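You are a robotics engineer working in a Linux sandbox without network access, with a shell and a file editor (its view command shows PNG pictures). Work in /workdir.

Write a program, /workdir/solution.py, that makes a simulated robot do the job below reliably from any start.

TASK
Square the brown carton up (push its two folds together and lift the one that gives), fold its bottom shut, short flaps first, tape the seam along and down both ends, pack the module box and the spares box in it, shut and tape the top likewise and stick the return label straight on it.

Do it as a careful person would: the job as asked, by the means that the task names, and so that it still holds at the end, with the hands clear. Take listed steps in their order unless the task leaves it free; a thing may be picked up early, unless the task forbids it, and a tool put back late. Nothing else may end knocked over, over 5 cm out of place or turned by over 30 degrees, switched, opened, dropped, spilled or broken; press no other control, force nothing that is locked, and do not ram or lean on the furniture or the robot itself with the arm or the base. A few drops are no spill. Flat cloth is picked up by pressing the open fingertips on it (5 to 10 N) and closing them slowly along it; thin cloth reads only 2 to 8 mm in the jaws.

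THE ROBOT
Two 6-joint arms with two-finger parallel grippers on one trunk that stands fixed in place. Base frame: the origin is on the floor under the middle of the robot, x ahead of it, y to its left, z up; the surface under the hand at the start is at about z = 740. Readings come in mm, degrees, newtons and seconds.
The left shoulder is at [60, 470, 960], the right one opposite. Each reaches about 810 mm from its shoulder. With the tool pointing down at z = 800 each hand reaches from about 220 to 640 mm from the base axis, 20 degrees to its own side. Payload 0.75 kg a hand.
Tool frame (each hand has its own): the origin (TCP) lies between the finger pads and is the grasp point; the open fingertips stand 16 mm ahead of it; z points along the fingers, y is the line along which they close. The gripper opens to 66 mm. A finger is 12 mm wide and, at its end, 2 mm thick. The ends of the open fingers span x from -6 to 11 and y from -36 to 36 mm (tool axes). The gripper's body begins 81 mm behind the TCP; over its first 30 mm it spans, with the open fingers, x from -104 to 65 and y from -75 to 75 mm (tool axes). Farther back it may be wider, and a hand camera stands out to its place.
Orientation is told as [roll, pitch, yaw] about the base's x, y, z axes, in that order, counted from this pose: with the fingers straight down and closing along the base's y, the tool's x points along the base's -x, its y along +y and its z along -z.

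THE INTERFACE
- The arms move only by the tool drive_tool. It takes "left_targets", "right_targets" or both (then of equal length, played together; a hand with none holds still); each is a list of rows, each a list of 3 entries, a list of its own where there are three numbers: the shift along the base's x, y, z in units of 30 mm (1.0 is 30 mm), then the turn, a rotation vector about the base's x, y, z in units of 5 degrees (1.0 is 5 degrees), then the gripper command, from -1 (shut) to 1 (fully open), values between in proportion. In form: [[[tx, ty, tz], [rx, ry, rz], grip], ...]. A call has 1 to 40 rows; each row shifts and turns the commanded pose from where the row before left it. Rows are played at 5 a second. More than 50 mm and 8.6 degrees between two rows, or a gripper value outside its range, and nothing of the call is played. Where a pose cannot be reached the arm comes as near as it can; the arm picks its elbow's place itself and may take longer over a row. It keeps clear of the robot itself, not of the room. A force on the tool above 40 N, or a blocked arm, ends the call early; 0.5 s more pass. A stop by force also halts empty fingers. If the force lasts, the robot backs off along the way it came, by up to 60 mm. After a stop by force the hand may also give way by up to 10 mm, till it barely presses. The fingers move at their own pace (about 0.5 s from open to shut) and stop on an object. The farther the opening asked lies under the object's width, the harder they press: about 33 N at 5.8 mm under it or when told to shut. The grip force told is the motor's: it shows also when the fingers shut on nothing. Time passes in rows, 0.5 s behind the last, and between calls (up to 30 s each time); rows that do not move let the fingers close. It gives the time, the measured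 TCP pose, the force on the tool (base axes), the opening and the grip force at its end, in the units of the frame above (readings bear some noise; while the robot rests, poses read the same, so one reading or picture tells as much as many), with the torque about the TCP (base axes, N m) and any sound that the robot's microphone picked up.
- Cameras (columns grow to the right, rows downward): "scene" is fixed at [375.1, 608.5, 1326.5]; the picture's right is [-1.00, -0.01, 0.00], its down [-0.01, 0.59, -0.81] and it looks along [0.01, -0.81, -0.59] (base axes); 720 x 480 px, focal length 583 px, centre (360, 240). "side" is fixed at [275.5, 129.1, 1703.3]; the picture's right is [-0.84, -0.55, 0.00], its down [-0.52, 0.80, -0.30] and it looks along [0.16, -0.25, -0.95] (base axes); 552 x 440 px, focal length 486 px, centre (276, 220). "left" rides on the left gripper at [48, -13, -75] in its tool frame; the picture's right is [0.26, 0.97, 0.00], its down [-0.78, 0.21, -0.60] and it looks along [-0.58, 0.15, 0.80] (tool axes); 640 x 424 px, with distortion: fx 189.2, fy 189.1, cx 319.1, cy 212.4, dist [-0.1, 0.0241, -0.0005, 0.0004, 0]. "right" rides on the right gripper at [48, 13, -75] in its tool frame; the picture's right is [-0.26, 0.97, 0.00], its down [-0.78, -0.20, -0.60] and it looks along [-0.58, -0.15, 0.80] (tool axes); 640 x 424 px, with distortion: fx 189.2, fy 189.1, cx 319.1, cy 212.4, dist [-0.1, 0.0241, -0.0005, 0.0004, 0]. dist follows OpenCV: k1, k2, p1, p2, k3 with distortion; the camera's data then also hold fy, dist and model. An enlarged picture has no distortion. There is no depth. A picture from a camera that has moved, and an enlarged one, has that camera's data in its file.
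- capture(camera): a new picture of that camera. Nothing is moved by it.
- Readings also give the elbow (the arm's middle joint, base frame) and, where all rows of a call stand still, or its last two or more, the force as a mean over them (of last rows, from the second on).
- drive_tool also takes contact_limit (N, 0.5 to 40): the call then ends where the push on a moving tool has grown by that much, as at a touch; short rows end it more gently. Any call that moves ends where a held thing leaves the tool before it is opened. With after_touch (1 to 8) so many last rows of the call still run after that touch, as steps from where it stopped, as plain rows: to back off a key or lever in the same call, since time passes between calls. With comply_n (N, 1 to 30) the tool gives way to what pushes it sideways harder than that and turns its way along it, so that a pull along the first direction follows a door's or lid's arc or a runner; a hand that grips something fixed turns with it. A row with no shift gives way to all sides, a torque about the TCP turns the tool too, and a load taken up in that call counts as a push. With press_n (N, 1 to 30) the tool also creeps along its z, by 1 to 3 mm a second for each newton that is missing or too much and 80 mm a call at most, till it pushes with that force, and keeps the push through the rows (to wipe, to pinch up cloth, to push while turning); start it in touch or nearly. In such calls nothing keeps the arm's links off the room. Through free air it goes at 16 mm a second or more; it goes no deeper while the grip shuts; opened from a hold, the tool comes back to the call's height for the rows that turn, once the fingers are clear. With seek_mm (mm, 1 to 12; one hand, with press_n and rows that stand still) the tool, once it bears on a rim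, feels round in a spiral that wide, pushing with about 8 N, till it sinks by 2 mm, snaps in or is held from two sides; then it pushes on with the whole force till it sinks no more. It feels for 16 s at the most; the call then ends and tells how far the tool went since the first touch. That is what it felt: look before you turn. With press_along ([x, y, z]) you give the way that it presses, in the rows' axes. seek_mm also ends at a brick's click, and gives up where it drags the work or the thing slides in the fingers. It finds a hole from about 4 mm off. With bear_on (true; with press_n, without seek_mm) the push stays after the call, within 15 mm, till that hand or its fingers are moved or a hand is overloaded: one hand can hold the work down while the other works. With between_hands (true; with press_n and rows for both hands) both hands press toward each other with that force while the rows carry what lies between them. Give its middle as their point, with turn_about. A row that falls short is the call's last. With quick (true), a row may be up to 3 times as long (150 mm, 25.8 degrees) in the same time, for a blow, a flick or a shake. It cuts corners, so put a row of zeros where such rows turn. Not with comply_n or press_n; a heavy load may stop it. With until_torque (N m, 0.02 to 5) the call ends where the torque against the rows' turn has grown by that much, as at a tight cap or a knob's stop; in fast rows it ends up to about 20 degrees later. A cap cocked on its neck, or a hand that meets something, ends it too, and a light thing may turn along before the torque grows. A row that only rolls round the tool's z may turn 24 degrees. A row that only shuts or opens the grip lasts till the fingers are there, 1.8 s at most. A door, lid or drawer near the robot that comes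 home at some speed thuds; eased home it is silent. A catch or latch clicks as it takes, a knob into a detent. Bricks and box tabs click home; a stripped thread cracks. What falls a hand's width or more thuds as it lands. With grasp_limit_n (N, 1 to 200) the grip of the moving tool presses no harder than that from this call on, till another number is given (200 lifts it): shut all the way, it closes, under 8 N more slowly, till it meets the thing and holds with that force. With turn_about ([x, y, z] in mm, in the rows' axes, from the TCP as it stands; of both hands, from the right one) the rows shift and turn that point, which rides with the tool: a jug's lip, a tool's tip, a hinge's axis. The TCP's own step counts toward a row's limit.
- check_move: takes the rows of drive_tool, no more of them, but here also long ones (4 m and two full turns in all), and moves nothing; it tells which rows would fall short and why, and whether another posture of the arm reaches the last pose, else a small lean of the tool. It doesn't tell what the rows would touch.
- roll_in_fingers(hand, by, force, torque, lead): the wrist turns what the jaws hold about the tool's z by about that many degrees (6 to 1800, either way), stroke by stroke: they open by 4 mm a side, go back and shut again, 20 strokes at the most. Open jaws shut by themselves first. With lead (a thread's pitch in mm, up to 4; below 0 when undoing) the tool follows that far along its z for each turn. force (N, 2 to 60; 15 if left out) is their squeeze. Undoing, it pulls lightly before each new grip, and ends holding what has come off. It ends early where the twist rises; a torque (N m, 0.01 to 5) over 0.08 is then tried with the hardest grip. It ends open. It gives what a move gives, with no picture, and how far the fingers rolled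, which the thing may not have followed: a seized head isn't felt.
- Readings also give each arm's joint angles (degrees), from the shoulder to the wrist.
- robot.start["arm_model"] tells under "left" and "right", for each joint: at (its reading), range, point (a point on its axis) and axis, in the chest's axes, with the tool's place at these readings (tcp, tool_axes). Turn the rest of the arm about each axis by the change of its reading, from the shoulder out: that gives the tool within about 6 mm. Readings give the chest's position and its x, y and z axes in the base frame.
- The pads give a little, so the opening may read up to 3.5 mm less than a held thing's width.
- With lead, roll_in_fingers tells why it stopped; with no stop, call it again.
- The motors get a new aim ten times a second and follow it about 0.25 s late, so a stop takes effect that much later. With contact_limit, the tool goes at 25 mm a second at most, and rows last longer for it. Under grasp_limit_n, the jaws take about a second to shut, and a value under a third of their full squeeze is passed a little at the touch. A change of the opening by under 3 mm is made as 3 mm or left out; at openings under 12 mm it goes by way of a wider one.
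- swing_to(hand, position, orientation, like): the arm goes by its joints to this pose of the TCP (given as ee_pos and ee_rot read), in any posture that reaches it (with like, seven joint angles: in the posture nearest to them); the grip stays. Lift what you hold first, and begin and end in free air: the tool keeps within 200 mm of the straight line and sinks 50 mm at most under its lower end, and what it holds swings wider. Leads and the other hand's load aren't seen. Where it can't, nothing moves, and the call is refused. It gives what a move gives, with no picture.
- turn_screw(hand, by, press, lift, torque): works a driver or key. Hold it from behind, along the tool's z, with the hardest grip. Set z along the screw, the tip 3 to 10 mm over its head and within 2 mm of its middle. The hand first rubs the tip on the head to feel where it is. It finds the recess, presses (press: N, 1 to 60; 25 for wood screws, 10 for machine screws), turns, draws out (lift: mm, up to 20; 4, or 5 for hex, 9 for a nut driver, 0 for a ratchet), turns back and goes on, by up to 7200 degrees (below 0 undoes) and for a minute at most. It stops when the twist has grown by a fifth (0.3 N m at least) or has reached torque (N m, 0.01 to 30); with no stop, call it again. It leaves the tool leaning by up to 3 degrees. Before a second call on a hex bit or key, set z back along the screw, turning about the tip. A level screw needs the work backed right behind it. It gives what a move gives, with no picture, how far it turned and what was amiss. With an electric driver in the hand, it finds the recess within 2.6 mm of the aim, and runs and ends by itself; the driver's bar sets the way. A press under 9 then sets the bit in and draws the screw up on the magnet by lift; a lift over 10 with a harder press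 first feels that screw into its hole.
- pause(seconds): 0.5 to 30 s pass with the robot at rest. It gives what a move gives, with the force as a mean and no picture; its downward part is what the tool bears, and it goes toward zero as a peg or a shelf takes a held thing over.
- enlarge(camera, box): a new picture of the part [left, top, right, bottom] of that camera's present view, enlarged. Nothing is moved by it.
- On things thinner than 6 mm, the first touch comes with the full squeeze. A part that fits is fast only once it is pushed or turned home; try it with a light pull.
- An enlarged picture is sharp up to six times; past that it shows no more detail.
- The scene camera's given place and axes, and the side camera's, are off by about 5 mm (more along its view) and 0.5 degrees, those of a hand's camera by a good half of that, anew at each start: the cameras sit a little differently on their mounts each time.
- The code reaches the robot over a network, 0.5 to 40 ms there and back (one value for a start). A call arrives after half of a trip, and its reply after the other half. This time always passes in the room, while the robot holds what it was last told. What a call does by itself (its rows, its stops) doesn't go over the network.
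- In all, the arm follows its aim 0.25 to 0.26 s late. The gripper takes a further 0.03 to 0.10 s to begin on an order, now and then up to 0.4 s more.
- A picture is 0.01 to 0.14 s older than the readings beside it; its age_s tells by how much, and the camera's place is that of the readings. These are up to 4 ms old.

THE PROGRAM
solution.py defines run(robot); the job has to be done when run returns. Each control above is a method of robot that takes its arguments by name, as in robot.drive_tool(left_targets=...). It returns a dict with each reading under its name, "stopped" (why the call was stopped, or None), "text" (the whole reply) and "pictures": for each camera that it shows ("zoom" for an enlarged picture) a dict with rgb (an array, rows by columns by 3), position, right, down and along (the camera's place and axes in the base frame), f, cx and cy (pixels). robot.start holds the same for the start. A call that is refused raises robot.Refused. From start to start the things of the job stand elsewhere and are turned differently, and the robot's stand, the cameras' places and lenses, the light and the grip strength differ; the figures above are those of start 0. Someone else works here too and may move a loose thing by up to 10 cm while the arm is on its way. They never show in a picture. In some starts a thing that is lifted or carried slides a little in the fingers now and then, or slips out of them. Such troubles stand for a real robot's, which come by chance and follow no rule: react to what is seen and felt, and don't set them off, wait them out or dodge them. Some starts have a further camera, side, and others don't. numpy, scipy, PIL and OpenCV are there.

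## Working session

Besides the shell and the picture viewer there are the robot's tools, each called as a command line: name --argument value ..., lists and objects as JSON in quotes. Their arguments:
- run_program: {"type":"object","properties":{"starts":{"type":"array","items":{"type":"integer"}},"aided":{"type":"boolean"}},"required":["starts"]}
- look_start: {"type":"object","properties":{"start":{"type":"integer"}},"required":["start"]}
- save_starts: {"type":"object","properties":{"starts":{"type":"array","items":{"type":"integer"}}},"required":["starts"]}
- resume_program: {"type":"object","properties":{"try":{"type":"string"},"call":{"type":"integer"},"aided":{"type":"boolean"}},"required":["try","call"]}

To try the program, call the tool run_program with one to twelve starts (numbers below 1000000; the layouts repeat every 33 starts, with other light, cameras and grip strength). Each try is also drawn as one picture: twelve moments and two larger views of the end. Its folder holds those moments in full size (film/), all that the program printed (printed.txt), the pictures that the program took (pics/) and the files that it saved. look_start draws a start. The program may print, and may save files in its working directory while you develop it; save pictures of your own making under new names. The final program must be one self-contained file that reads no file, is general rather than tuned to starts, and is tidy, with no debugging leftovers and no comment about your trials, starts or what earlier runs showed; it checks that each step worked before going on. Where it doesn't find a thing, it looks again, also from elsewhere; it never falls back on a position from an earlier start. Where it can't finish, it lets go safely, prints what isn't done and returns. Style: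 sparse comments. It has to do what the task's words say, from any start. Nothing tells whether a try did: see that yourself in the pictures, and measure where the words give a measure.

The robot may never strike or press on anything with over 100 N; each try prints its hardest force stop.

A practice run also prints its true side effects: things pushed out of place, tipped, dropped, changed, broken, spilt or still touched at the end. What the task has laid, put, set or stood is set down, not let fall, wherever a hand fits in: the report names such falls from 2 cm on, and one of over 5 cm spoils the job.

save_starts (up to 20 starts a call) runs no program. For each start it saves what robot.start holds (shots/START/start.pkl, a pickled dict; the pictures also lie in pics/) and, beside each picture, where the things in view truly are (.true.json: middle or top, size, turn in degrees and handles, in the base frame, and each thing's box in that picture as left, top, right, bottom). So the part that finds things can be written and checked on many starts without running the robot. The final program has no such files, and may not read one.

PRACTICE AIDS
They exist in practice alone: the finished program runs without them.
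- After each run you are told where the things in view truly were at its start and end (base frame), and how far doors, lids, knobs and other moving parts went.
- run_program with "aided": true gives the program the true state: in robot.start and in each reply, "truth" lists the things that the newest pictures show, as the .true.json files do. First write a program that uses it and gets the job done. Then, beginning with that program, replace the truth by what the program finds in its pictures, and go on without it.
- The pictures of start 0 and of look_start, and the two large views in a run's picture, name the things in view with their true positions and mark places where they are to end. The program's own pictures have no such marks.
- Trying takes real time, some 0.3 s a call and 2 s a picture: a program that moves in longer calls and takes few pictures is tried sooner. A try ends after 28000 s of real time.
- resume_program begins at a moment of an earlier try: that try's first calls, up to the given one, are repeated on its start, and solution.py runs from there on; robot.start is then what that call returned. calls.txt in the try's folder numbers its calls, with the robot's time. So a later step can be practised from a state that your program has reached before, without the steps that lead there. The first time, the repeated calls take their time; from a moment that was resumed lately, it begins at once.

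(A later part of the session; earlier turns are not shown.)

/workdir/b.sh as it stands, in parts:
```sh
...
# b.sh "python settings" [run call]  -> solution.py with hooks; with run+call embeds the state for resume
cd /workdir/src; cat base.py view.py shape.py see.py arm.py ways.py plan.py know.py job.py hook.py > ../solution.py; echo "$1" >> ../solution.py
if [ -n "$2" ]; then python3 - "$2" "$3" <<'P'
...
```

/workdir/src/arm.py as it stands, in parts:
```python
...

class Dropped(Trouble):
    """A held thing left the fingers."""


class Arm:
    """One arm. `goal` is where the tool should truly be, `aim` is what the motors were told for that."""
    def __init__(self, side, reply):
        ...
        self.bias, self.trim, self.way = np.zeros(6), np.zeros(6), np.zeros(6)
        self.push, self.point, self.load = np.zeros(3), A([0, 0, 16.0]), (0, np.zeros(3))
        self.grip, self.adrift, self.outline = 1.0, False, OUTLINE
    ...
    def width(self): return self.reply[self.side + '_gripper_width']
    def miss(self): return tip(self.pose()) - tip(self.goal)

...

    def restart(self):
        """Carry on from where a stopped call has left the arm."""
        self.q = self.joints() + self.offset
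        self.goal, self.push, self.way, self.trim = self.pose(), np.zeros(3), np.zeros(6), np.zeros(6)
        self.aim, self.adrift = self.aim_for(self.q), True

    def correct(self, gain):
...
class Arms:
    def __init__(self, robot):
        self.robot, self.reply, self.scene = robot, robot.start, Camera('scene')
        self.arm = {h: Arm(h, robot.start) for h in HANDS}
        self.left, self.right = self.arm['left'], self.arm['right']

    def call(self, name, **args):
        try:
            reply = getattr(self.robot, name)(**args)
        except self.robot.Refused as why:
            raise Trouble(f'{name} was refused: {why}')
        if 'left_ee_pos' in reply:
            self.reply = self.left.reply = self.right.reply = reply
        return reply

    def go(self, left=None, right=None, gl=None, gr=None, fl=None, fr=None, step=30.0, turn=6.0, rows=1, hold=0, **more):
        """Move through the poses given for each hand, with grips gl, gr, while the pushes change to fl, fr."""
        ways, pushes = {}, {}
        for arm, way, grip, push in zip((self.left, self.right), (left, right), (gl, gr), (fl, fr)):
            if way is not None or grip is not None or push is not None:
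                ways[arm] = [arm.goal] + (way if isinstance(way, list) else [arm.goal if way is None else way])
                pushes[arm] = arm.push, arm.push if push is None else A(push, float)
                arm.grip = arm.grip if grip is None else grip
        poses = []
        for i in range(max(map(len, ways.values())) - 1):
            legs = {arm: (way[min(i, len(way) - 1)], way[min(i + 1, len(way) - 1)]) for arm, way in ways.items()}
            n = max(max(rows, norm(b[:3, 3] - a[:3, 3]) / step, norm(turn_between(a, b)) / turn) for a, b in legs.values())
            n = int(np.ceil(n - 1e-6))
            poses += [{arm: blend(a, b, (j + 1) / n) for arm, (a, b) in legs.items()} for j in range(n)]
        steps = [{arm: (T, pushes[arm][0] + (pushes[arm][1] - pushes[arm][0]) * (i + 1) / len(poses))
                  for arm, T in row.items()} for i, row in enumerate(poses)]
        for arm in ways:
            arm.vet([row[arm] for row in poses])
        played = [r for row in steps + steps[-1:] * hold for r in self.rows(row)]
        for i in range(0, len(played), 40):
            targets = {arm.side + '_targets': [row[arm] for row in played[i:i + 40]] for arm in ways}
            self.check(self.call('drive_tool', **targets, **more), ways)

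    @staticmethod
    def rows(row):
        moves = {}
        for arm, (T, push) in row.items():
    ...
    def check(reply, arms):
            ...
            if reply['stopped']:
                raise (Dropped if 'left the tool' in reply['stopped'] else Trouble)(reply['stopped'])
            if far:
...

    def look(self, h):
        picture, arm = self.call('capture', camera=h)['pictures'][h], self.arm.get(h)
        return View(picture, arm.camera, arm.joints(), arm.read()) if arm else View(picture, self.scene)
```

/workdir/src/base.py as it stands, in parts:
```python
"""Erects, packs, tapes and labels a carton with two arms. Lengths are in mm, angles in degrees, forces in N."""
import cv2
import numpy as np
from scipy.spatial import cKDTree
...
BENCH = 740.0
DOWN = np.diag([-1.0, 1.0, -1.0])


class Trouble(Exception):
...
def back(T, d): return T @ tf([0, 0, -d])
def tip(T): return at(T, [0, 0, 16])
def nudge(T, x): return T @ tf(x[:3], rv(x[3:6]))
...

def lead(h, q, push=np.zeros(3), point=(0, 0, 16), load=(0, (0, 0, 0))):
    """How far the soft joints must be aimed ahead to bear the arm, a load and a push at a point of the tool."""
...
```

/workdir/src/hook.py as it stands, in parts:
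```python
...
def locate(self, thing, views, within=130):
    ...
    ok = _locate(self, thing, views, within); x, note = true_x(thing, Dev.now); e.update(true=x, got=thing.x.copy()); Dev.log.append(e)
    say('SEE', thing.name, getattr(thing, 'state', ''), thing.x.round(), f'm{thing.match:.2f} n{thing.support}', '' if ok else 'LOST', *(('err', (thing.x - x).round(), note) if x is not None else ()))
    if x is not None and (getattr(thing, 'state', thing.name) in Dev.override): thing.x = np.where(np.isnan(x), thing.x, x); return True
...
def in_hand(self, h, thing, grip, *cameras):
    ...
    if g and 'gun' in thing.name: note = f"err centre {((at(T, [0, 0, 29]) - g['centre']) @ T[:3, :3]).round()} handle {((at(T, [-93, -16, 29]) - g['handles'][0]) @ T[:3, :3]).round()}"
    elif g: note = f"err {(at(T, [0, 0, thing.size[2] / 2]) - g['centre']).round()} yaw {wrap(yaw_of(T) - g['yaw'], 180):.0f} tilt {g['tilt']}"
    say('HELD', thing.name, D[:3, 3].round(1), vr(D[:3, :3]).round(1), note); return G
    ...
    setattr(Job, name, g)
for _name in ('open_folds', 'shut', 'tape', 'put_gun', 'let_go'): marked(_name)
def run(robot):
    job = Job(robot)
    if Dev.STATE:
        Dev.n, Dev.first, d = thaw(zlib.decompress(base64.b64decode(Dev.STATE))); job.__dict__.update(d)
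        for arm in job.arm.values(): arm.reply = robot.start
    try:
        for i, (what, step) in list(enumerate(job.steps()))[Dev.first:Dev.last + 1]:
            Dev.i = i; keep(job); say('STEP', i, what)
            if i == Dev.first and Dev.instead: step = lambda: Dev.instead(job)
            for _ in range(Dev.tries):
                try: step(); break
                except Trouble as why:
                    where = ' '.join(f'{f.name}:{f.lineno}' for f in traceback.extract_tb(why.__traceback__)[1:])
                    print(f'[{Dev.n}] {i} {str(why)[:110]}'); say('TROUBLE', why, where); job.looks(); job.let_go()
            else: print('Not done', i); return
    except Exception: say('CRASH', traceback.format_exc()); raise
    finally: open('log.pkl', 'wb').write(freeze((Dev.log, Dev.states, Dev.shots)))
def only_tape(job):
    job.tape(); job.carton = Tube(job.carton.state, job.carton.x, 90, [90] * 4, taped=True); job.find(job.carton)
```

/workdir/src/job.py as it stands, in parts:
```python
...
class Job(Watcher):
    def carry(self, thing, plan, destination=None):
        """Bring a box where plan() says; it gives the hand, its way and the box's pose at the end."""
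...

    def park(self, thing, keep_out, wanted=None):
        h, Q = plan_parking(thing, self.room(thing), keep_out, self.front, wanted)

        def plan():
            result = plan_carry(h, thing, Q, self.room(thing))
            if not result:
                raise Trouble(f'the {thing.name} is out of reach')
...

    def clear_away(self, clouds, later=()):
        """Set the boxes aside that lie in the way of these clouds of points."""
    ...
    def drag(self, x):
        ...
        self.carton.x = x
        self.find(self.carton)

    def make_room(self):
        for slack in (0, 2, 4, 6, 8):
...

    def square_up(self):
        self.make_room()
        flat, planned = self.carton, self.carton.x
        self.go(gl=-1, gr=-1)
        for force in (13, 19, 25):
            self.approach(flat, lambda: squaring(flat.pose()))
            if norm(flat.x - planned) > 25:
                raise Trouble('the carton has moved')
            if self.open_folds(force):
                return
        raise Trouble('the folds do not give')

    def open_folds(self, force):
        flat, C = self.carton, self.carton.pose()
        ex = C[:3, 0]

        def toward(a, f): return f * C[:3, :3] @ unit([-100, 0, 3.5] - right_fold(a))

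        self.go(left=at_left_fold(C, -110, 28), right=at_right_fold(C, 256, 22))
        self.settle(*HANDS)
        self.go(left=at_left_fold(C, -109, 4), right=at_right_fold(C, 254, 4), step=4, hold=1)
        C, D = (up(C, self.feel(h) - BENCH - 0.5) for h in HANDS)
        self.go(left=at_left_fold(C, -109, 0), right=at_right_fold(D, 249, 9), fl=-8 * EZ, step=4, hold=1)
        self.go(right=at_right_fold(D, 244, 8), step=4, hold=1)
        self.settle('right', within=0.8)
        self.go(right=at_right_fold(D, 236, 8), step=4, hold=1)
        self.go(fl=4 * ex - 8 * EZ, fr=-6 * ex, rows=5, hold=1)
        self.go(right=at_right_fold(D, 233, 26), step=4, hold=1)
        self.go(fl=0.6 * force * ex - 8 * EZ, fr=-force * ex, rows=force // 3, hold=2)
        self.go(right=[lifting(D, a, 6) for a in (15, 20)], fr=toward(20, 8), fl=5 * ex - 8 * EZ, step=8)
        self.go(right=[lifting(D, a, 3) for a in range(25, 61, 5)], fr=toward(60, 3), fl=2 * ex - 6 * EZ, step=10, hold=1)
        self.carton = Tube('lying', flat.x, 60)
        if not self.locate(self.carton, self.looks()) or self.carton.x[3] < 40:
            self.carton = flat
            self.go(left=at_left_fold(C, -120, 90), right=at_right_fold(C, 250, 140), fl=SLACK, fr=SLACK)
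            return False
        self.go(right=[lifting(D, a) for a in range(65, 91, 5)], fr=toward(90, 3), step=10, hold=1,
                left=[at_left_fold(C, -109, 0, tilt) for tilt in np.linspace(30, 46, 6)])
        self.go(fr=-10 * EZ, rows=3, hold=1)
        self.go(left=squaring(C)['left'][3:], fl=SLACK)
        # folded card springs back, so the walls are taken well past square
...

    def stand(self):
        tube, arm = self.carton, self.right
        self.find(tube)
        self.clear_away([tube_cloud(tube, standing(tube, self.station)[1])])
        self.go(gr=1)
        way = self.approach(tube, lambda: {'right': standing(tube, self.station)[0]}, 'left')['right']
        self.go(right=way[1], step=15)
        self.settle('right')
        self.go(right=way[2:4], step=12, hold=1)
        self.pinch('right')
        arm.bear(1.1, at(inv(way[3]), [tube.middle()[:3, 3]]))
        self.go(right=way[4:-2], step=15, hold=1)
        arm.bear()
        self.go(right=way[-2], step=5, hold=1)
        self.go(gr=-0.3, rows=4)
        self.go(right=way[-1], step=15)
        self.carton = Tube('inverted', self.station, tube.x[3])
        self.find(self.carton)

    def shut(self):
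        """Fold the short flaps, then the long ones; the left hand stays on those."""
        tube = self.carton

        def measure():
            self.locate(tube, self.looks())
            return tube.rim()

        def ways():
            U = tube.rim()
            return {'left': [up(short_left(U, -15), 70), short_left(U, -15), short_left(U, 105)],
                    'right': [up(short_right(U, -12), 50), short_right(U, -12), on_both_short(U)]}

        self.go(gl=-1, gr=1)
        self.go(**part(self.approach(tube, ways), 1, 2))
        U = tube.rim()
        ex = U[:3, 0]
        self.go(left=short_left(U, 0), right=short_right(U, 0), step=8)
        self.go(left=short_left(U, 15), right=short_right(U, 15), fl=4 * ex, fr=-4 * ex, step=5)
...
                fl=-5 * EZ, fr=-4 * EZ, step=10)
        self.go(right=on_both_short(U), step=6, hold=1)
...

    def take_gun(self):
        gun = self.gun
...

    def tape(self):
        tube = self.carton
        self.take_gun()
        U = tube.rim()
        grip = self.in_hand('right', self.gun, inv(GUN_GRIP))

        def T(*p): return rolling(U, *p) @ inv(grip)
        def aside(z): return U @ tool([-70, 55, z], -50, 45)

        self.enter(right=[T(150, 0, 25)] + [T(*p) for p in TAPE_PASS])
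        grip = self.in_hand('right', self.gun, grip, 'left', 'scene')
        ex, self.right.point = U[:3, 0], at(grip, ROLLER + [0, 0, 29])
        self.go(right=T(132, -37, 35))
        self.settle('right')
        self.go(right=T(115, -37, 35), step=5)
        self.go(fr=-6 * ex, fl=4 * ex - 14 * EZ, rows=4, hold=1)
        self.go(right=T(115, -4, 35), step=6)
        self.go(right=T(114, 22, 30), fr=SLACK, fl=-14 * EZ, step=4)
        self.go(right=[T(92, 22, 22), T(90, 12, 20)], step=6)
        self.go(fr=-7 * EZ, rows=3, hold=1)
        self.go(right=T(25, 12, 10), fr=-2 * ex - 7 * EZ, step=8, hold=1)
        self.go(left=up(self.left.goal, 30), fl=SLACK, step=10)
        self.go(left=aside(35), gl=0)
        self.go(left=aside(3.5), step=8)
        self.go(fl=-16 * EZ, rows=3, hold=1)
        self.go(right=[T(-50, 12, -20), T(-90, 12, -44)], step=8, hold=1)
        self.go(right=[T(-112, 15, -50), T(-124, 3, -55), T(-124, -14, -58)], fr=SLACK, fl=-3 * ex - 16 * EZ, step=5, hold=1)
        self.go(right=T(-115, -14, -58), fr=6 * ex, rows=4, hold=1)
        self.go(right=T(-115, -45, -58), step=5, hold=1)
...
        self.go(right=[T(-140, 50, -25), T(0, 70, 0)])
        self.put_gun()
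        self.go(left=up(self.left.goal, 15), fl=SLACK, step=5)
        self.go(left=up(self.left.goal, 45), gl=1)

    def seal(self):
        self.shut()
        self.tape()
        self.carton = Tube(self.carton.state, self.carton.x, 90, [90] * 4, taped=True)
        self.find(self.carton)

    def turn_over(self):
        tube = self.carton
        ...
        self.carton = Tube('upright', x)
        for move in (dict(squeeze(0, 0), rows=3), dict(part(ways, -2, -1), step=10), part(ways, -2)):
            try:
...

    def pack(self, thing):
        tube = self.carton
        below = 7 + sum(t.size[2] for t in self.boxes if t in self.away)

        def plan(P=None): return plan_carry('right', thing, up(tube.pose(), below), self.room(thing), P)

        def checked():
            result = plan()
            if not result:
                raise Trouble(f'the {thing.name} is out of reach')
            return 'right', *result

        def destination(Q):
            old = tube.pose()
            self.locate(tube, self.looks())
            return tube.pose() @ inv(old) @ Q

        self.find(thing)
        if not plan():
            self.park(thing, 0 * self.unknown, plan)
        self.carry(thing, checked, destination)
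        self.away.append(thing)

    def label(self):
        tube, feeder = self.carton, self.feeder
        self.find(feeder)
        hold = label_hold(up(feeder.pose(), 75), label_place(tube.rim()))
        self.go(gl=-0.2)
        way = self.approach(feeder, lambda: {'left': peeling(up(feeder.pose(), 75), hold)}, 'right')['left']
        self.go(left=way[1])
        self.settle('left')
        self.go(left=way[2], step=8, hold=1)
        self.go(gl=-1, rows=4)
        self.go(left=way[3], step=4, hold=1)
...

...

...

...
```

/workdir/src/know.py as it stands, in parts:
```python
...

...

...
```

```bash
cd /workdir/src; cp job.py ../dev/job5.py; cat > /tmp/e.py <<'E'
from sub import sub
import re
# arm
sub('arm.py', '''class Dropped(Trouble):
    """A held thing left the fingers."""


''', '')
sub('arm.py', "raise (Dropped if 'left the tool' in reply['stopped'] else Trouble)(reply['stopped'])", "raise Trouble(reply['stopped'])")
sub('arm.py', "np.zeros(3), A([0, 0, 16.0]), (0, np.zeros(3))", "np.zeros(3), TIP, (0, np.zeros(3))")
sub('base.py', "DOWN = np.diag([-1.0, 1.0, -1.0])\n", "DOWN = np.diag([-1.0, 1.0, -1.0])\nTIP = A([0, 0, 16.0])\n")
sub('base.py', "def tip(T): return at(T, [0, 0, 16])", "def tip(T): return at(T, TIP)")
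sub('base.py', "def lead(h, q, push=np.zeros(3), point=(0, 0, 16), load=(0, (0, 0, 0))):", "def lead(h, q, push, point, load):")
sub('arm.py', '''    def restart(self):
        """Carry on from where a stopped call has left the arm."""
        self.q = self.joints() + self.offset
        self.goal, self.push, self.way, self.trim = self.pose(), np.zeros(3), np.zeros(6), np.zeros(6)
        self.aim, self.adrift = self.aim_for(self.q), True
''', '''    def relax(self):
        """Take the place where the tool is for its goal."""
        self.q = self.joints() + self.offset
        self.goal, self.push, self.way, self.trim = self.pose(), np.zeros(3), np.zeros(6), np.zeros(6)

    def restart(self):
        """Carry on from where a stopped call has left the arm."""
        self.relax()
        self.aim, self.adrift = self.aim_for(self.q), True
''')
sub('arm.py', "    def miss(self): return", "    def gripping(self): return self.width() > 33 * (1 + self.grip) + 1\n    def miss(self): return")
sub('arm.py', "        self.robot, self.reply, self.scene = robot, robot.start, Camera('scene')\n", "        self.robot, self.scene, self.heard = robot, Camera('scene'), ''\n")
sub('arm.py', "            self.reply = self.left.reply = self.right.reply = reply\n", "            self.left.reply = self.right.reply = reply\n        self.heard += str(reply.get('heard') or '')\n")
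sub('arm.py', "    def look(self, h):\n", '''    def listen(self):
        """The sounds since the last time of listening."""
        heard, self.heard = self.heard, ''
        return heard

    def look(self, h):
''')
# shape
sub('shape.py', '''def flat_carton():
    return Thing('carton', 180, [('card', block([69.5, 0, 6], [335, 238, 8]))],
                 [(colours('card'), border([70, 0], (315, 218))), (SURFACES['card'][1], border([70, 0], (360, 262)))], 10.0)
''', '''def return_label(): return Thing('label', 180, [('white', block(0, [64.5, 101, 0.4]))])


def flat_carton(x=None):
    carton = Thing('carton', 180, [('card', block([69.5, 0, 6], [335, 238, 8]))],
                   [(colours('card'), border([70, 0], (315, 218))), (SURFACES['card'][1], border([70, 0], (360, 262)))], 10.0)
    carton.x, carton.state = x, 'flat'
    return carton
''')
sub('shape.py', "self.name, self.state, self.period = 'carton', state, 180", "self.name, self.state, self.taped, self.period = 'carton', state, taped, 180")
sub('shape.py', "class Held(Thing):", '''def variants(carton):
    """The states that the carton may have got into."""
    x, state = carton.x[:3], carton.state
    if state in ('flat', 'lying'):
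        return [flat_carton(x), *(Tube('lying', x, a) for a in (20, 50, 85)), Tube('inverted', x, 85)]
    if carton.taped:
        return [Tube('upright', x)] if state == 'inverted' else []
    return [Tube(state, x, 88, flaps * 2) for flaps in ((-25, 0), (0, 50), (55, 85), (90, 90))]


class Held(Thing):''')
# know
sub('know.py', "        return [t for t in (self.carton, *self.boxes, self.gun, self.feeder) if t not in [*without, *self.away]]",
 "        gone = [t.name for t in (*without, *self.away)]\n        return [t for t in (self.carton, *self.boxes, self.gun, self.feeder) if t.name not in gone]")
sub('know.py', "        _, thing.match, x = max(", "        thing.score, thing.match, x = max(")
sub('know.py', '''    def find(self, thing):
        h = HANDS[int(thing.x[1] > 0)]
        first = self.lookout(h, thing)
        self.enter(**{h: first, other(h): self.lookout(other(h), thing, swept(h, first))})
        if not self.locate(thing, self.looks()) and not self.locate(thing, self.tour(higher=70), 999):
            raise Trouble(f'the {thing.name} is not to be seen')
''', '''    def find(self, thing, *variants):
        """Look for a thing from both sides, and else everywhere; returns the variant of it that fits best."""
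        h = HANDS[int(thing.x[1] > 0)]
        first = self.lookout(h, thing)
        self.enter(**{h: first, other(h): self.lookout(other(h), thing, swept(h, first))})
        for within in (250, 999):
            views = self.looks() if within < 999 else self.tour(higher=70)
            found = [t for t in (thing, *variants) if self.locate(t, views, within)]
            if found:
                return max(found, key=lambda t: t.score)
        raise Trouble(f'the {thing.name} is not to be seen')

    def review(self):
        """See which state the carton is in."""
        seen = self.find(self.carton, *variants(self.carton))
        self.carton = flat_carton(seen.x[:3]) if seen.state == 'lying' and seen.x[3] < 7 else seen

    def confirm(self, thing):
        """A last look before the hand touches the thing."""
        old = thing.x
        if self.locate(thing, self.looks()) and norm(thing.x[:3] - old[:3]) > 10:
            raise Trouble(f'the {thing.name} has moved')
        thing.x = old
''')
# ways
sub('ways.py', "def at_left_fold(C, x, z, tilt=30)", "def at_left_fold(C, x, z, tilt=45)")
sub('ways.py', '''def squaring(C):
    left = (-120, 90), (-110, 0), (-100, 0, 46), (-115, 8, 46), (-125, 40, 40), (-210, 190, 30)
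    return {'left': [at_left_fold(C, *p) for p in left],
            'right': [at_right_fold(C, 260, 90), at_right_fold(C, 250, 0)] + [lifting(C, a) for a in (0, 40, 80, 120, 135)]}
''', '''def squaring(C, a=0):
    left = (-120, 90), (-110, 0), (-100, 0), (-115, 8), (-125, 40, 40), (-210, 190, 30)
    right = [lifting(C, b) for b in (0, 40, 80, 120, OVERBEND)]
    return {'left': [at_left_fold(C, *p) for p in left],
            'right': [tf(20 * C[:3, 0] + 85 * EZ) @ lifting(C, a), at_right_fold(C, 250, 0), *right]}
''')
sub('ways.py', "def at_left_fold(", "OVERBEND = 155  # folded card springs back, so the walls are taken well past square\n\n\ndef at_left_fold(")
sub('plan.py', "for a in (45, 90, 135)]", "for a in (45, 90, 125, OVERBEND)]")
sub('ways.py', "    return [up(P @ G, 75), P @ G, up(P", "    return [up(P @ G, 75), up(P @ G, 28), P @ G, up(P")
sub('plan.py', "room(hand_cloud(way[:2], 66))", "room(hand_cloud(way[:3], 66))")
sub('plan.py', "found[0][3:]", "found[0][4:]")
E
PYTHONPATH=/tmp python3 /tmp/e.py; cat > /tmp/a.py <<'E'
exec(open('/workdir/dev/st.py').read())
U=place([430,-178,-46],907)
for y in (-38,-30,-22,-10):
    g=[]
    for a in (60,75,90,105):
        L=tf((y+38)*U[:3,1])@short_left(U,a)
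        g.append(gap(hand_cloud([L]),hand_cloud([short_right(U,a)],66)))
    g.append(gap(hand_cloud([L]),hand_cloud([on_both_short(U)],66)))
    print(y,np.round(g))
E
python3 /tmp/a.py
```

```text
-38 [14. 10. 12. 17.  3.]
-30 [16. 13. 15. 19.  9.]
-22 [14. 10. 12. 17.  3.]
-10 [15. 12. 14. 18.  8.]
```

```bash
cd /workdir/src; cat > /tmp/e.py <<'E'
s=open('job.py').read()
def between(a,b): return s[s.index(a):s.index(b)]
def swap(a,b,new):
    global s
    s=s.replace(between(a,b),new)
swap('    def carry(', '    def park(', '''    def __init__(self, robot):
        super().__init__(robot)
        self.label, self.held, self.hold, self.attempt = return_label(), None, None, 0

    def grasp(self, h, thing, plan, width, weight, idle=None, **limit):
        """Take a thing; the way that plan() gives comes down to the grasp in its third pose."""
        arm, way = self.arm[h], self.approach(thing, lambda: {h: plan()}, idle)[h]
        self.move(h, way[1], hold=1)
        self.settle(h, within=2)
        self.confirm(thing)
        self.move(h, way[2], step=8, hold=1)
        if norm(arm.miss()) > 7:
            raise Trouble(f'the fingers do not get down round the {thing.name}')
        self.move(h, grip=-1, rows=6, **limit)
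        if abs(arm.width() - width) > 4:
            raise Trouble(f'the {thing.name} is not between the fingers')
        self.held = h, thing, way[:3]
        self.away.append(thing)
        arm.bear(weight, at(inv(way[2]) @ thing.pose(), cloud(thing.local, 40)))
        self.move(h, way[1::-1], step=12, hold=1)
        return way

    def set_down(self, T):
        h, thing, _ = self.held
        arm = self.arm[h]
        self.move(h, up(T, 18), step=15)
        arm.bear()
        self.move(h, T, step=5, hold=1)
        if not arm.gripping() or arm.miss()[2] > 12:
            raise Trouble(f'the {thing.name} does not come down in its place')
        self.move(h, grip=min(1, arm.width() / 33 - 0.15), rows=4, grasp_limit_n=200)
        self.held = None
        self.away.remove(thing)
        self.move(h, up(T, 60), step=15)

    def put_back(self):
        h, _, way = self.held
        self.enter(**{h: way})
        self.set_down(way[2])

    def carry(self, h, thing, Q, target=None):
        """Bring a box to the pose Q, which rides with the thing `target` if there is one."""
        def plan():
            found = plan_carry(h, thing, Q, self.room(thing))
            if not found:
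                raise Trouble(f'the {thing.name} is out of reach')
            return found

        self.move(h, grip=1)
        way = self.grasp(h, thing, plan, thing.size[1] - 1, 1.5, other(h), grasp_limit_n=18)
        grip = inv(way[2]) @ thing.pose()
        Q = way[5] @ grip
        self.move(h, way[3:5], step=20, hold=1)
        if target:
            Q = inv(target.pose()) @ Q
            self.locate(target, self.looks())
            Q = target.pose() @ Q
        T = Q @ inv(self.in_hand(h, thing, grip, other(h)))
        self.move(h, up(T, max(way[4][2, 3] - T[2, 3], 30)))
        self.settle(h, within=2)
        self.set_down(T)
        thing.x = A([*Q[:2, 3], yaw_of(Q)])
        self.move(h, up(T, max(way[4][2, 3] - T[2, 3], 60)))

''')
swap('    def park(', '    def clear_away(', '''    def park(self, thing, keep_out, wanted=None):
        h, Q = plan_parking(thing, self.room(thing), keep_out, self.front, wanted)
        self.carry(h, thing, Q)
        self.find(thing)

''')
swap('    def square_up(', '    def stand(', '''    def square_up(self):
        if self.carton.state == 'flat':
            self.make_room()
        carton, planned = self.carton, self.carton.x
        a = 0 if carton.state == 'flat' else carton.x[3]
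        self.go(gl=-1, gr=-1)
        self.approach(carton, lambda: squaring(carton.pose(), a))
        if norm(carton.x[:3] - planned[:3]) > 25:
            raise Trouble('the carton has moved')
        self.lift_fold(*self.push_folds(a), max(a, 20))
        self.carton = Tube('lying', carton.x, 85)
        self.review()
        if self.carton.state == 'flat' or self.carton.x[3] < 82 - 2 * self.attempt:
            raise Trouble('the walls do not stand square')

    def push_folds(self, a):
        """Push the folds together till the right one gives; returns the carton's pose as each hand feels it."""
        C, force = self.carton.pose(), 13 + 3 * self.attempt
        ex = C[:3, 0]
        self.go(left=at_left_fold(C, -110, 28), right=tf(14 * ex + 14 * EZ) @ lifting(C, a))
        self.settle(*HANDS)
        self.confirm(self.carton)
        self.go(left=at_left_fold(C, -109, 5), right=None if a else at_right_fold(C, 254, 5), step=4, hold=1)
        L = up(C, self.feel('left') - BENCH - 1.5)
        self.go(left=at_left_fold(L, -109, 1), fl=-8 * EZ)
        if a:
            self.go(right=lifting(C, a), fr=3 * closing(C, a), step=4, hold=1)
            return L, C
        R = up(C, self.feel('right') - BENCH - 1.5)
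        self.go(right=[at_right_fold(R, 249, 8), at_right_fold(R, 244, 7)], step=4, hold=1)
        self.settle('right', within=0.8)
        self.go(right=at_right_fold(R, 235, 7), step=4, hold=1)
        self.go(fl=4 * ex - 8 * EZ, fr=-6 * ex, rows=5, hold=1)
        self.go(right=at_right_fold(R, 232, 25), step=4, hold=1)
        self.go(fl=0.6 * force * ex - 8 * EZ, fr=-force * ex, rows=force // 3, hold=2)
        self.go(right=[lifting(R, b, 4) for b in (15, 20)], fr=8 * closing(R, 20), fl=5 * ex - 8 * EZ, step=8)
        return L, R

    def lift_fold(self, L, R, a):
        def arc(a0, a1, above=0): return [lifting(R, b, above) for b in np.linspace(a0, a1, int(abs(a1 - a0) / 5) + 2)[1:]]

        if a < 60:
            self.go(right=arc(a, 60, 2), fr=3 * closing(R, 60), fl=2 * L[:3, 0] - 6 * EZ, step=10)
        self.go(right=arc(max(a, 60), 90), fr=3 * closing(R, 90), step=10, hold=1)
        self.go(fr=-10 * EZ, rows=3, hold=1)
        self.go(left=squaring(L)['left'][3:], fl=SLACK)
        self.go(right=arc(90, 115), fr=-5 * EZ, step=10)
        self.go(right=arc(115, OVERBEND), fr=-3 * EZ, step=8, hold=1)
        self.go(right=arc(OVERBEND, 60, 2), fr=SLACK, step=12)
        self.go(right=[tf(30 * R[:3, 0] + z * EZ) @ self.right.goal for z in (30, 90)])

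''')
swap('    def stand(', '    def take_gun(', '''    def stand(self):
        tube, arm = self.carton, self.right
        if tube.state == 'lying':
            self.clear_away([tube_cloud(tube, standing(tube, self.station)[1])])
            self.go(gr=1)
            way = self.approach(tube, lambda: {'right': standing(tube, self.station)[0]}, 'left')['right']
            self.go(right=way[1], step=15)
            self.settle('right')
            self.confirm(tube)
            self.go(right=way[2:4], step=12, hold=1)
            self.pinch('right')
            arm.bear(1.1, at(inv(way[3]), [tube.middle()[:3, 3]]))
            self.go(right=way[4:-2], step=15, hold=1)
            arm.bear()
            self.go(right=way[-2], step=5, hold=1)
            self.go(gr=-0.3, rows=4)
            self.go(right=way[-1], step=15)
            self.carton = Tube('inverted', self.station, tube.x[3])
            self.find(self.carton)
        self.slide()

    def measure(self):
        self.locate(self.carton, self.looks())
        return self.carton.rim()

    def fold_short_flaps(self):
        """The right hand stays on both short flaps till the left one has drawn a long flap over them."""
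        tube = self.carton

        def ways():
            U = tube.rim()
            return {'left': [up(short_left(U, -15), 70), short_left(U, -15), short_left(U, 105)],
                    'right': [up(short_right(U, -12), 50), short_right(U, -12), on_both_short(U)]}

        self.go(gl=-1, gr=1)
        self.go(**part(self.approach(tube, ways), 1, 2))
        U = tube.rim()
        ex = U[:3, 0]
        self.go(left=short_left(U, 0), right=short_right(U, 0), step=8)
        self.go(left=short_left(U, 15), right=short_right(U, 15), fl=4 * ex, fr=-4 * ex, step=5)
        self.go(left=[short_left(U, a) for a in range(30, 106, 15)], right=[short_right(U, a) for a in range(30, 106, 15)],
                fl=-5 * EZ, fr=-4 * EZ, step=10)
        self.go(right=on_both_short(U), step=6, hold=1)
        self.go(left=[short_left(U, 60), up(short_left(U, 0), 45)], fl=SLACK, fr=-7 * EZ, hold=1)
        tube.x[[3, 5, 7]] = 89, 100, 100
        if not self.locate(tube, self.looks()):
            raise Trouble('the short flaps have not gone in')
        U, a = tube.rim(), tube.x[6]
        self.enter(U[2, 3] + 20, left=[up(back(on_left_flap(U, a), 60), 10), *(on_left_flap(U, b) for b in (a, 25, 50))])
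        self.go(gl=0.1, rows=2)
        self.go(left=on_left_flap(U, a), step=15, hold=1)
        self.pinch('left')
        self.go(left=[on_left_flap(U, b) for b in np.linspace(a, 50, 12)], fl=-7 * EZ, hold=1)
        self.go(right=up(self.right.goal, 110), fr=SLACK, step=15)
        tube.x[5:] = 80, 50, 80

    def fold_long_flaps(self):
        """The left hand stays on them."""
        tube, pinching = self.carton, self.left.gripping()
        U, a = tube.rim(), min(tube.x[4], 65)
        self.go(gr=-1)
        self.enter(U[2, 3] + 82, right=[up(long_right(U, a - 15), 50), long_right(U, a - 15), long_right(U, 90)])
        U = self.measure()
        a, ey = min(tube.x[4], 65), U[:3, 1]
        self.go(right=long_right(U, a - 15))
        self.go(right=long_right(U, a), step=8)
        if a < 15:
            self.go(right=[long_right(U, b) for b in np.linspace(min(a, 0) + 15, 15, 3)], fr=5 * ey, step=6,
                    fl=-4 * ey - 7 * EZ if pinching else None)
        self.go(right=[long_right(U, b) for b in np.linspace(max(a, 30), 90, 7)], fl=SLACK, fr=-10 * EZ, step=8, hold=1,
                left=[on_left_flap(U, b) for b in (50, 48, 42, 36, 30, 25, 25)] if pinching else None)
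        self.go(gl=1, rows=3)
        if not pinching:
            self.enter(U[2, 3] + 82, left=[up(long_left(U, 20), 50), long_left(U, 20), long_left(U, 90)])
        self.go(left=long_left(U, 20))
        self.go(left=[long_left(U, b) for b in range(30, 91, 10)], fl=-14 * EZ, step=8, hold=1)
        self.go(right=up(self.right.goal, 100), fr=SLACK)
        tube.x[3:] = 90
        self.stand_by('right', tube)
        self.measure()
        if min(tube.x[[4, 6]]) < 75 or self.left.miss()[2] > 10:
            raise Trouble('a long flap stands open')

''')
swap('    def take_gun(', '    def turn_over(', '''    def tape(self):
        """Roll the tape up one end, along the seam and down the other end; tells whether it was heard to run so."""
        U = self.carton.rim()
        grip = self.in_hand('right', self.gun, inv(GUN_GRIP))

        def T(*p): return rolling(U, *p) @ inv(grip)
        def aside(z): return U @ tool([-70, 55, z], -50, 45)

        self.enter(right=[T(*p) for p in TAPE_PASS])
        grip = self.in_hand('right', self.gun, grip, 'left', 'scene')
        ex, self.right.point = U[:3, 0], at(grip, ROLLER + [0, 0, 29])
        self.go(right=T(132, -37, 35))
        self.settle('right')
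        self.go(right=T(115, -37, 35), step=5)
        self.listen()
        self.go(fr=-6 * ex, fl=4 * ex - 14 * EZ, rows=4, hold=1)
        self.go(right=T(115, -4, 35), step=6)
        self.go(right=T(114, 22, 30), fr=SLACK, fl=-14 * EZ, step=4)
        near = self.listen()
        self.go(right=[T(92, 22, 22), T(90, 12, 20)], step=6)
        self.go(fr=-7 * EZ, rows=3, hold=1)
        self.go(right=T(25, 12, 10), fr=-2 * ex - 7 * EZ, step=8, hold=1)
        self.go(left=up(self.left.goal, 30), fl=SLACK, step=10)
        self.go(left=aside(35), gl=0)
        self.go(left=aside(3.5), step=8)
        self.go(fl=-16 * EZ, rows=3, hold=1)
        self.go(right=[T(-50, 12, -20), T(-90, 12, -44)], step=8, hold=1)
        self.go(right=[T(-112, 15, -50), T(-124, 3, -55), T(-124, -14, -58)], fr=SLACK, fl=-3 * ex - 16 * EZ, step=5, hold=1)
        along = self.listen()
        self.go(right=T(-115, -14, -58), fr=6 * ex, rows=4, hold=1)
        self.go(right=T(-115, -45, -58), step=5, hold=1)
        self.go(right=T(-140, -45, -58), fr=SLACK, step=8)
        far = self.listen()
        self.right.point = TIP
        self.go(right=[T(-140, 50, -25), T(0, 70, 0)])
        return all('rip' in sound for sound in (near, along, far)) and ('snap' not in along or self.carton.taped)

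    def seal(self):
        if min(self.carton.x[[4, 6]]) < 35:
            self.slide()
            self.fold_short_flaps()
        self.fold_long_flaps()
        self.go(gr=0.5)
        self.grasp('right', self.gun, lambda: reaching_gun(self.gun.pose()), 21, 4.5)
        whole = self.tape()
        self.put_back()
        self.go(left=up(self.left.goal, 15), fl=SLACK, step=5)
        self.go(left=up(self.left.goal, 45), gl=1)
        self.review()
        if min(self.carton.x[[4, 6]]) < 78:
            raise Trouble('the tape does not hold the flaps')
        self.carton = Tube(self.carton.state, self.carton.x, 90, [90] * 4, taped=True)
        if not whole:
            raise Trouble('the tape has not run from end to end')

''')
s=s.replace("        tube = self.carton\n        x, sense = plan_flip(", "        tube = self.carton\n        if tube.state == 'upright':\n            return\n        x, sense = plan_flip(")
s=s.replace("        self.settle(*HANDS)\n        self.go(**part(ways, 2, 3), step=6)", "        self.settle(*HANDS)\n        self.confirm(tube)\n        self.go(**part(ways, 2, 3), step=6)")
swap("        for move in (dict(squeeze(0, 0)", "        self.find(self.carton)\n\n    def pinch", """        self.go(**squeeze(0, 0), rows=3)
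        self.go(**part(ways, -2, -1), step=10)
        self.go(**part(ways, -1))
""")
swap('    def pack(', '    def steps(', '''    def pack(self, thing):
        tube = self.carton
        Q = up(tube.pose(), 7 + sum(t.size[2] for t in self.boxes if t in self.away))

        def plan(P=None): return plan_carry('right', thing, Q, self.room(thing), P)

        self.find(thing)
        if (np.abs(at(inv(Q), thing.pose()[:3, 3]))[:2] > [100, 70]).any():
            if not plan():
                self.park(thing, 0 * self.unknown, plan)
            self.carry('right', thing, Q, tube)
        self.away.append(thing)

    def peel(self):
        feeder = self.feeder
        self.find(feeder)
        hold = label_hold(up(feeder.pose(), 75), label_place(self.carton.rim()))
        self.go(gl=-0.2)
        way = self.approach(feeder, lambda: {'left': peeling(up(feeder.pose(), 75), hold)}, 'right')['left']
        self.go(left=way[1])
        self.settle('left')
        self.confirm(feeder)
        self.go(left=way[2], step=8, hold=1)
        self.go(gl=-1, rows=4)
        self.go(left=way[3], step=4, hold=1)
        self.go(left=way[4], step=6, hold=1)
        self.go(left=way[5], step=15, hold=1)
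        self.in_hand('left', self.label, label_grip(hold), 'right', 'scene')
        self.hold = hold

    def stick(self):
        tube, hold = self.carton, self.hold
        self.left.bear(0, at(label_grip(hold), self.label.local[0]))
        way = self.approach(tube, lambda: {'left': laying(label_place(tube.rim()), hold)}, 'right')['left']
        self.left.bear()
        Q = label_place(tube.rim())

        def over(y, z): return Q @ tool([0, y, z], -90, 25)

        def pat(*places):
            for y in places:
                self.go(right=over(y, 15), step=15)
                self.go(right=over(y, 3), step=6)
                self.go(fr=-6 * EZ, rows=2, hold=1)
                self.go(right=up(self.right.goal, 12), fr=SLACK)

        self.go(left=up(way[1], 14))
        self.settle('left')
        self.in_hand('left', self.label, label_grip(hold), 'right', 'scene')
        self.go(left=way[1:], step=4, hold=1)
        self.go(gr=0.1)
        self.enter(right=[over(40, 60), over(-40, 0)])
        pat(40, 15)
        self.go(left=on_label(Q, -35, 14, hold, 62), gl=-0.6, rows=4)
        self.go(left=on_label(Q, -70, 14, hold, 62), step=5, hold=1)
        self.go(left=on_label(Q, -120, 80, hold, 62))
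        pat(-10, -30, -44)
        self.go(right=over(-44, 90))
        self.find(tube)

    def let_go(self):
        """Release what is pinched, draw the hands back, and put back what has been taken up."""
        keep = self.held[0] if self.held else 'left' if self.hold else None
        for h, arm in self.arm.items():
            arm.relax()
            arm.point = TIP
            if h != keep or self.held and not arm.gripping():
                arm.bear()
            if h != keep and arm.gripping():
                self.move(h, grip=min(1, arm.width() / 33 - 0.3), rows=3, grasp_limit_n=200)
        for h, arm in self.arm.items():
            with suppress(Trouble):
                self.move(h, tf(50 * np.maximum(-arm.goal[:3, 2], [-1, -1, 0.5])) @ arm.goal, step=12, hold=1)
        if self.held and self.arm[keep].gripping():
            self.put_back()
        elif self.held:
            self.move(keep, grip=1, grasp_limit_n=200)
            self.away.remove(self.held[1])
            self.held = None

''')
s=s.replace("('labelling it', self.label)]", "('peeling the label off', self.peel), ('sticking it on', self.stick)]")
s=s[:s.index('def run(')]+'''def run(robot):
    job = Job(robot)
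    steps = job.steps()
    for i, (what, step) in enumerate(steps):
        for job.attempt in range(5):
            try:
                if job.attempt and i:
                    job.review()
                step()
                break
            except Trouble as why:
                print(f'Trouble with {what}: {why}')
                with suppress(Trouble):
                    job.let_go()
        else:
            print('Not done:', ', '.join(what for what, _ in steps[i:]))
            return
'''
open('job.py','w').write(s)
from sub import sub
sub('base.py', "import cv2\n", "from contextlib import suppress\n\nimport cv2\n")
sub('ways.py', "def lifting(", "def closing(C, a): return C[:3, :3] @ unit([-100, 0, 3.5] - right_fold(a))\n\n\ndef lifting(")
sub('ways.py', "140 * sd(a)])\n\n\ndef closing", "140 * sd(a)])\ndef closing")
sub('ways.py', "def sliding(", "def on_left_flap(U, a): return on_flap(U, 1, a, -78, 45)\n\n\ndef sliding(")
sub('ways.py', "def label_place(U)", "def label_grip(hold): return inv(on_label(np.eye(4), -35, 0, hold, 90))\ndef label_place(U)")
sub('plan.py', '''"""A way on which that hand brings the box from P to Q, and its pose there; or None."""''', '''"""A way on which that hand brings the box from P to Q, or None."""''')
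sub('plan.py', "return way, end", "return way")
sub('plan.py', "found[0][4:]", "found[4:]")
sub('hook.py', "('open_folds', 'shut', 'tape', 'put_gun', 'let_go')", "('push_folds', 'fold_short_flaps', 'tape', 'let_go')")
sub('hook.py', """            for _ in range(Dev.tries):
                try: step(); break
""", """            for job.attempt in range(Dev.tries):
                try:
                    if job.attempt and i: job.review()
                    step(); break
""")
sub('hook.py', "say('TROUBLE', why, where); job.looks(); job.let_go()", """say('TROUBLE', str(why)[:100], where); job.looks()
                    try: job.let_go()
                    except Trouble as why: say('TROUBLE in let_go', why)""")
sub('hook.py', "    elif g: note = f\"err {(at(T, [0, 0, thing.size[2] / 2])", "    elif thing.name == 'label':\n        g = Dev.now.get('return label'); note = g and f\"err {(T[:3, 3] - g['centre']).round()} yaw {wrap(yaw_of(T) - g['yaw'], 180):.0f} tilt {np.degrees(np.arccos(T[2, 2])):.0f} vs {g['tilt']}\"\n    elif g: note = f\"err {(at(T, [0, 0, thing.size[2] / 2])")
sub('hook.py', "thing.x.round(), f'm{thing.match:.2f} n{thing.support}'", "thing.x.round(), f'm{thing.match:.2f} s{thing.score:.0f}'")
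E
PYTHONPATH=/tmp python3 /tmp/e.py; cd ..; ./b.sh "Dev.tries = 2"
cat > dev/dry2.py <<'E'
# dry run of the steps from a saved state: reach, limits and plain errors only
exec(open('/workdir/dev/st.py').read())
Arms.call = lambda self, name, **k: (setattr(Dev, 'n', Dev.n + 1), name == 'swing_to' and print('  hop', k['hand'], A(k['position']).round()), dict(stopped=None, text='', heard='rip'))[2]
Arms.listen = lambda self: 'rip'
Arms.look = lambda self, h: None
Arm.joints = lambda self: self.q - self.offset
Arms.feel = lambda self, h: BENCH + 1.5
def width(self):
    names = [f.name for f in traceback.extract_stack()]
    if self.grip > -1: return 33 * (1 + self.grip)
    return 49 if 'carry' in names else 21 if 'grasp' in names or 'put_back' in names else 2.5
Arm.width = width
def loc(self, t, views, within=0): t.match, t.score = 1, 100; return True
Watcher.locate = loc
Watcher.in_hand = lambda self, h, t, g, *c: g
say = lambda *a: None; keep = lambda j: None
def dry(j, first=1, last=99):
    j.label, j.held, j.hold, j.attempt, j.heard = return_label(), None, None, 0, ''
    if not isinstance(j.carton, Tube): j.carton.state = 'flat'
    Dev.n = 0
    for i, (what, step) in list(enumerate(j.steps()))[first:last + 1]:
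        try: step()
        except Trouble as why: print('  TROUBLE', i, why, ' '.join(f'{f.name}:{f.lineno}' for f in traceback.extract_tb(why.__traceback__)[1:])); return
    print('  ok', Dev.n)
if __name__ == '__main__':
    for r in sys.argv[1:]:
        print(r); t0 = time.time()
        if r.isdigit():
            j = state('096_start0', 26); X, _, j.front, j.unknown = pickle.load(open(f'/tmp/cal{r}.pkl', 'rb')); j.unknown[:, GRID[0, :, 1] < -500] = 0
            for th, x in zip(j.things(), X): th.x = x
            j.station = A([np.clip(j.front + 170, 380, 430), -178, -46])
        else: j = state(r, sorted(pickle.loads(s)[0] for s in pickle.load(open(rundir(r) + '/log.pkl', 'rb'))[1].values())[1])
        dry(j)
E
time python3 dev/dry2.py 096_start0 096_start1 096_start2 096_start3 2>&1 | tail -30
```

```text
096_start0
  hop right [ 350. -259.  856.]
  hop right [ 338. -334.  907.]
  ok 338
096_start1
  ok 335
096_start2
  ok 335
096_start3
  ok 353
real	0m25.198s
user	0m24.144s
sys	0m0.280s
```

```bash
cd /workdir; cat > /tmp/a.py <<'E'
exec(open('/workdir/dev/st.py').read())
def test(run, n, shift=None, var=True):
    e=[e for e in sees(run) if e['n']==n][0]; views=lit(run,e['views']); th=e['thing']
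    if not isinstance(th,Tube) and th.name=='carton': th.state='flat'
    if isinstance(th,Tube): th.taped=not th.sigma[3:].any()
    j=object.__new__(Job); j.things=lambda *a: e['others']
    if shift is not None: th.x=th.x.copy(); th.x[:3]+=shift
    print(run,n,'true',e['true'].round())
    for t in [th]+(variants(th) if var else []):
        x0=t.x.copy(); t0=time.time(); ok=_locate(j,t,views,250)
        print('  ',t.state,x0[3:6].round(),'->',t.x.round(),f'm{t.match:.2f} s{t.score:.0f} {time.time()-t0:.1f}s')
test('096_start0',129); test('094',425); test('096_start1',135); test('096_start3',113)
for sh in ([70,40,10],[-30,-80,-15]):
    test('096_start1',135,sh,False); test('096_start1',154,sh,False); test('095',532,sh,False); test('093',386,sh,False)
E
python3 /tmp/a.py
```

```text
096_start0 129 true [ 356. -172. -101.]
   flat [] -> [ 365. -170. -102.] m0.42 s43 1.4s
   flat [] -> [ 365. -170. -102.] m0.42 s43 0.9s
   lying [20.  0.  0.] -> [ 360. -172. -101.   16.    0.    0.    0.    0.] m0.88 s170 0.8s
   lying [50.  0.  0.] -> [ 365. -170. -102.   50.    0.    0.    0.    0.] m0.37 s32 1.7s
   lying [85.  0.  0.] -> [ 365. -170. -102.   85.    0.    0.    0.    0.] m0.31 s20 1.5s
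   inverted [85.  0.  0.] -> [ 365. -170. -102.   85.    0.    0.    0.    0.] m0.16 s7 1.4s
094 425 true [ 375. -169.  -48.   89.   52.   88.   51.   88.]
   upright [90. 92. 90.] -> [ 373. -168.  -48.   90.   92.   90.   94.   90.] m0.86 s181 1.4s
   upright [ 88. -25.   0.] -> [ 378. -175.  -45.   88.  -25.    0.  -25.    0.] m0.47 s58 1.4s
   upright [88.  0. 50.] -> [ 374. -168.  -48.   88.    6.   50.    0.   50.] m0.58 s88 1.6s
   upright [88. 55. 85.] -> [ 373. -169.  -47.   88.   55.   87.   51.   86.] m0.94 s242 0.5s
   upright [88. 90. 90.] -> [ 373. -169.  -48.   88.   91.   90.   94.   90.] m0.86 s177 0.5s
096_start1 135 true [380. -26. -73.  76.   0.   0.   0.   0.]
   lying [80.  0.  0.] -> [377. -24. -72.  76.   0.   0.   0.   0.] m0.81 s140 1.1s
   flat [] -> [377. -10. -73.] m0.09 s2 0.8s
   lying [20.  0.  0.] -> [377. -10. -73.  20.   0.   0.   0.   0.] m0.14 s4 1.2s
   lying [50.  0.  0.] -> [377. -10. -73.  50.   0.   0.   0.   0.] m0.25 s16 1.2s
   lying [85.  0.  0.] -> [377. -24. -72.  76.   0.   0.   0.   0.] m0.81 s139 0.5s
   inverted [85.  0.  0.] -> [377. -10. -73.  85.   0.   0.   0.   0.] m0.15 s6 1.3s
096_start3 113 true [ 321. -194. -102.]
   flat [] -> [ 323. -196. -102.] m0.88 s107 1.0s
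   flat [] -> [ 323. -196. -102.] m0.88 s107 0.4s
   lying [20.  0.  0.] -> [ 321. -193. -101.    2.    0.    0.    0.    0.] m0.97 s148 0.6s
   lying [50.  0.  0.] -> [ 337. -185. -107.   50.    0.    0.    0.    0.] m0.31 s22 1.1s
   lying [85.  0.  0.] -> [ 337. -185. -107.   85.    0.    0.    0.    0.] m0.25 s15 1.4s
   inverted [85.  0.  0.] -> [ 337. -185. -107.   85.    0.    0.    0.    0.] m0.21 s8 1.3s
096_start1 135 true [380. -26. -73.  76.   0.   0.   0.   0.]
   lying [80.  0.  0.] -> [447.  30. -63.  80.   0.   0.   0.   0.] m0.24 s16 2.2s
096_start1 154 true [ 428. -181.  -48.   77.    0.    0.    0.   -0.]
   inverted [76.  0.  0.] -> [ 426. -178.  -47.   77.    2.    2.    0.    3.] m0.87 s194 3.4sTraceback (most recent call last):
  File "/tmp/a.py", line 14, in <module>
    test('096_start1',135,sh,False); test('096_start1',154,sh,False); test('095',532,sh,False); test('093',386,sh,False)
                                                                      ~~~~^^^^^^^^^^^^^^^^^^^^
  File "/tmp/a.py", line 8, in test
    print(run,n,'true',e['true'].round())
                       ^^^^^^^^^^^^^^^
AttributeError: 'NoneType' object has no attribute 'round'
```

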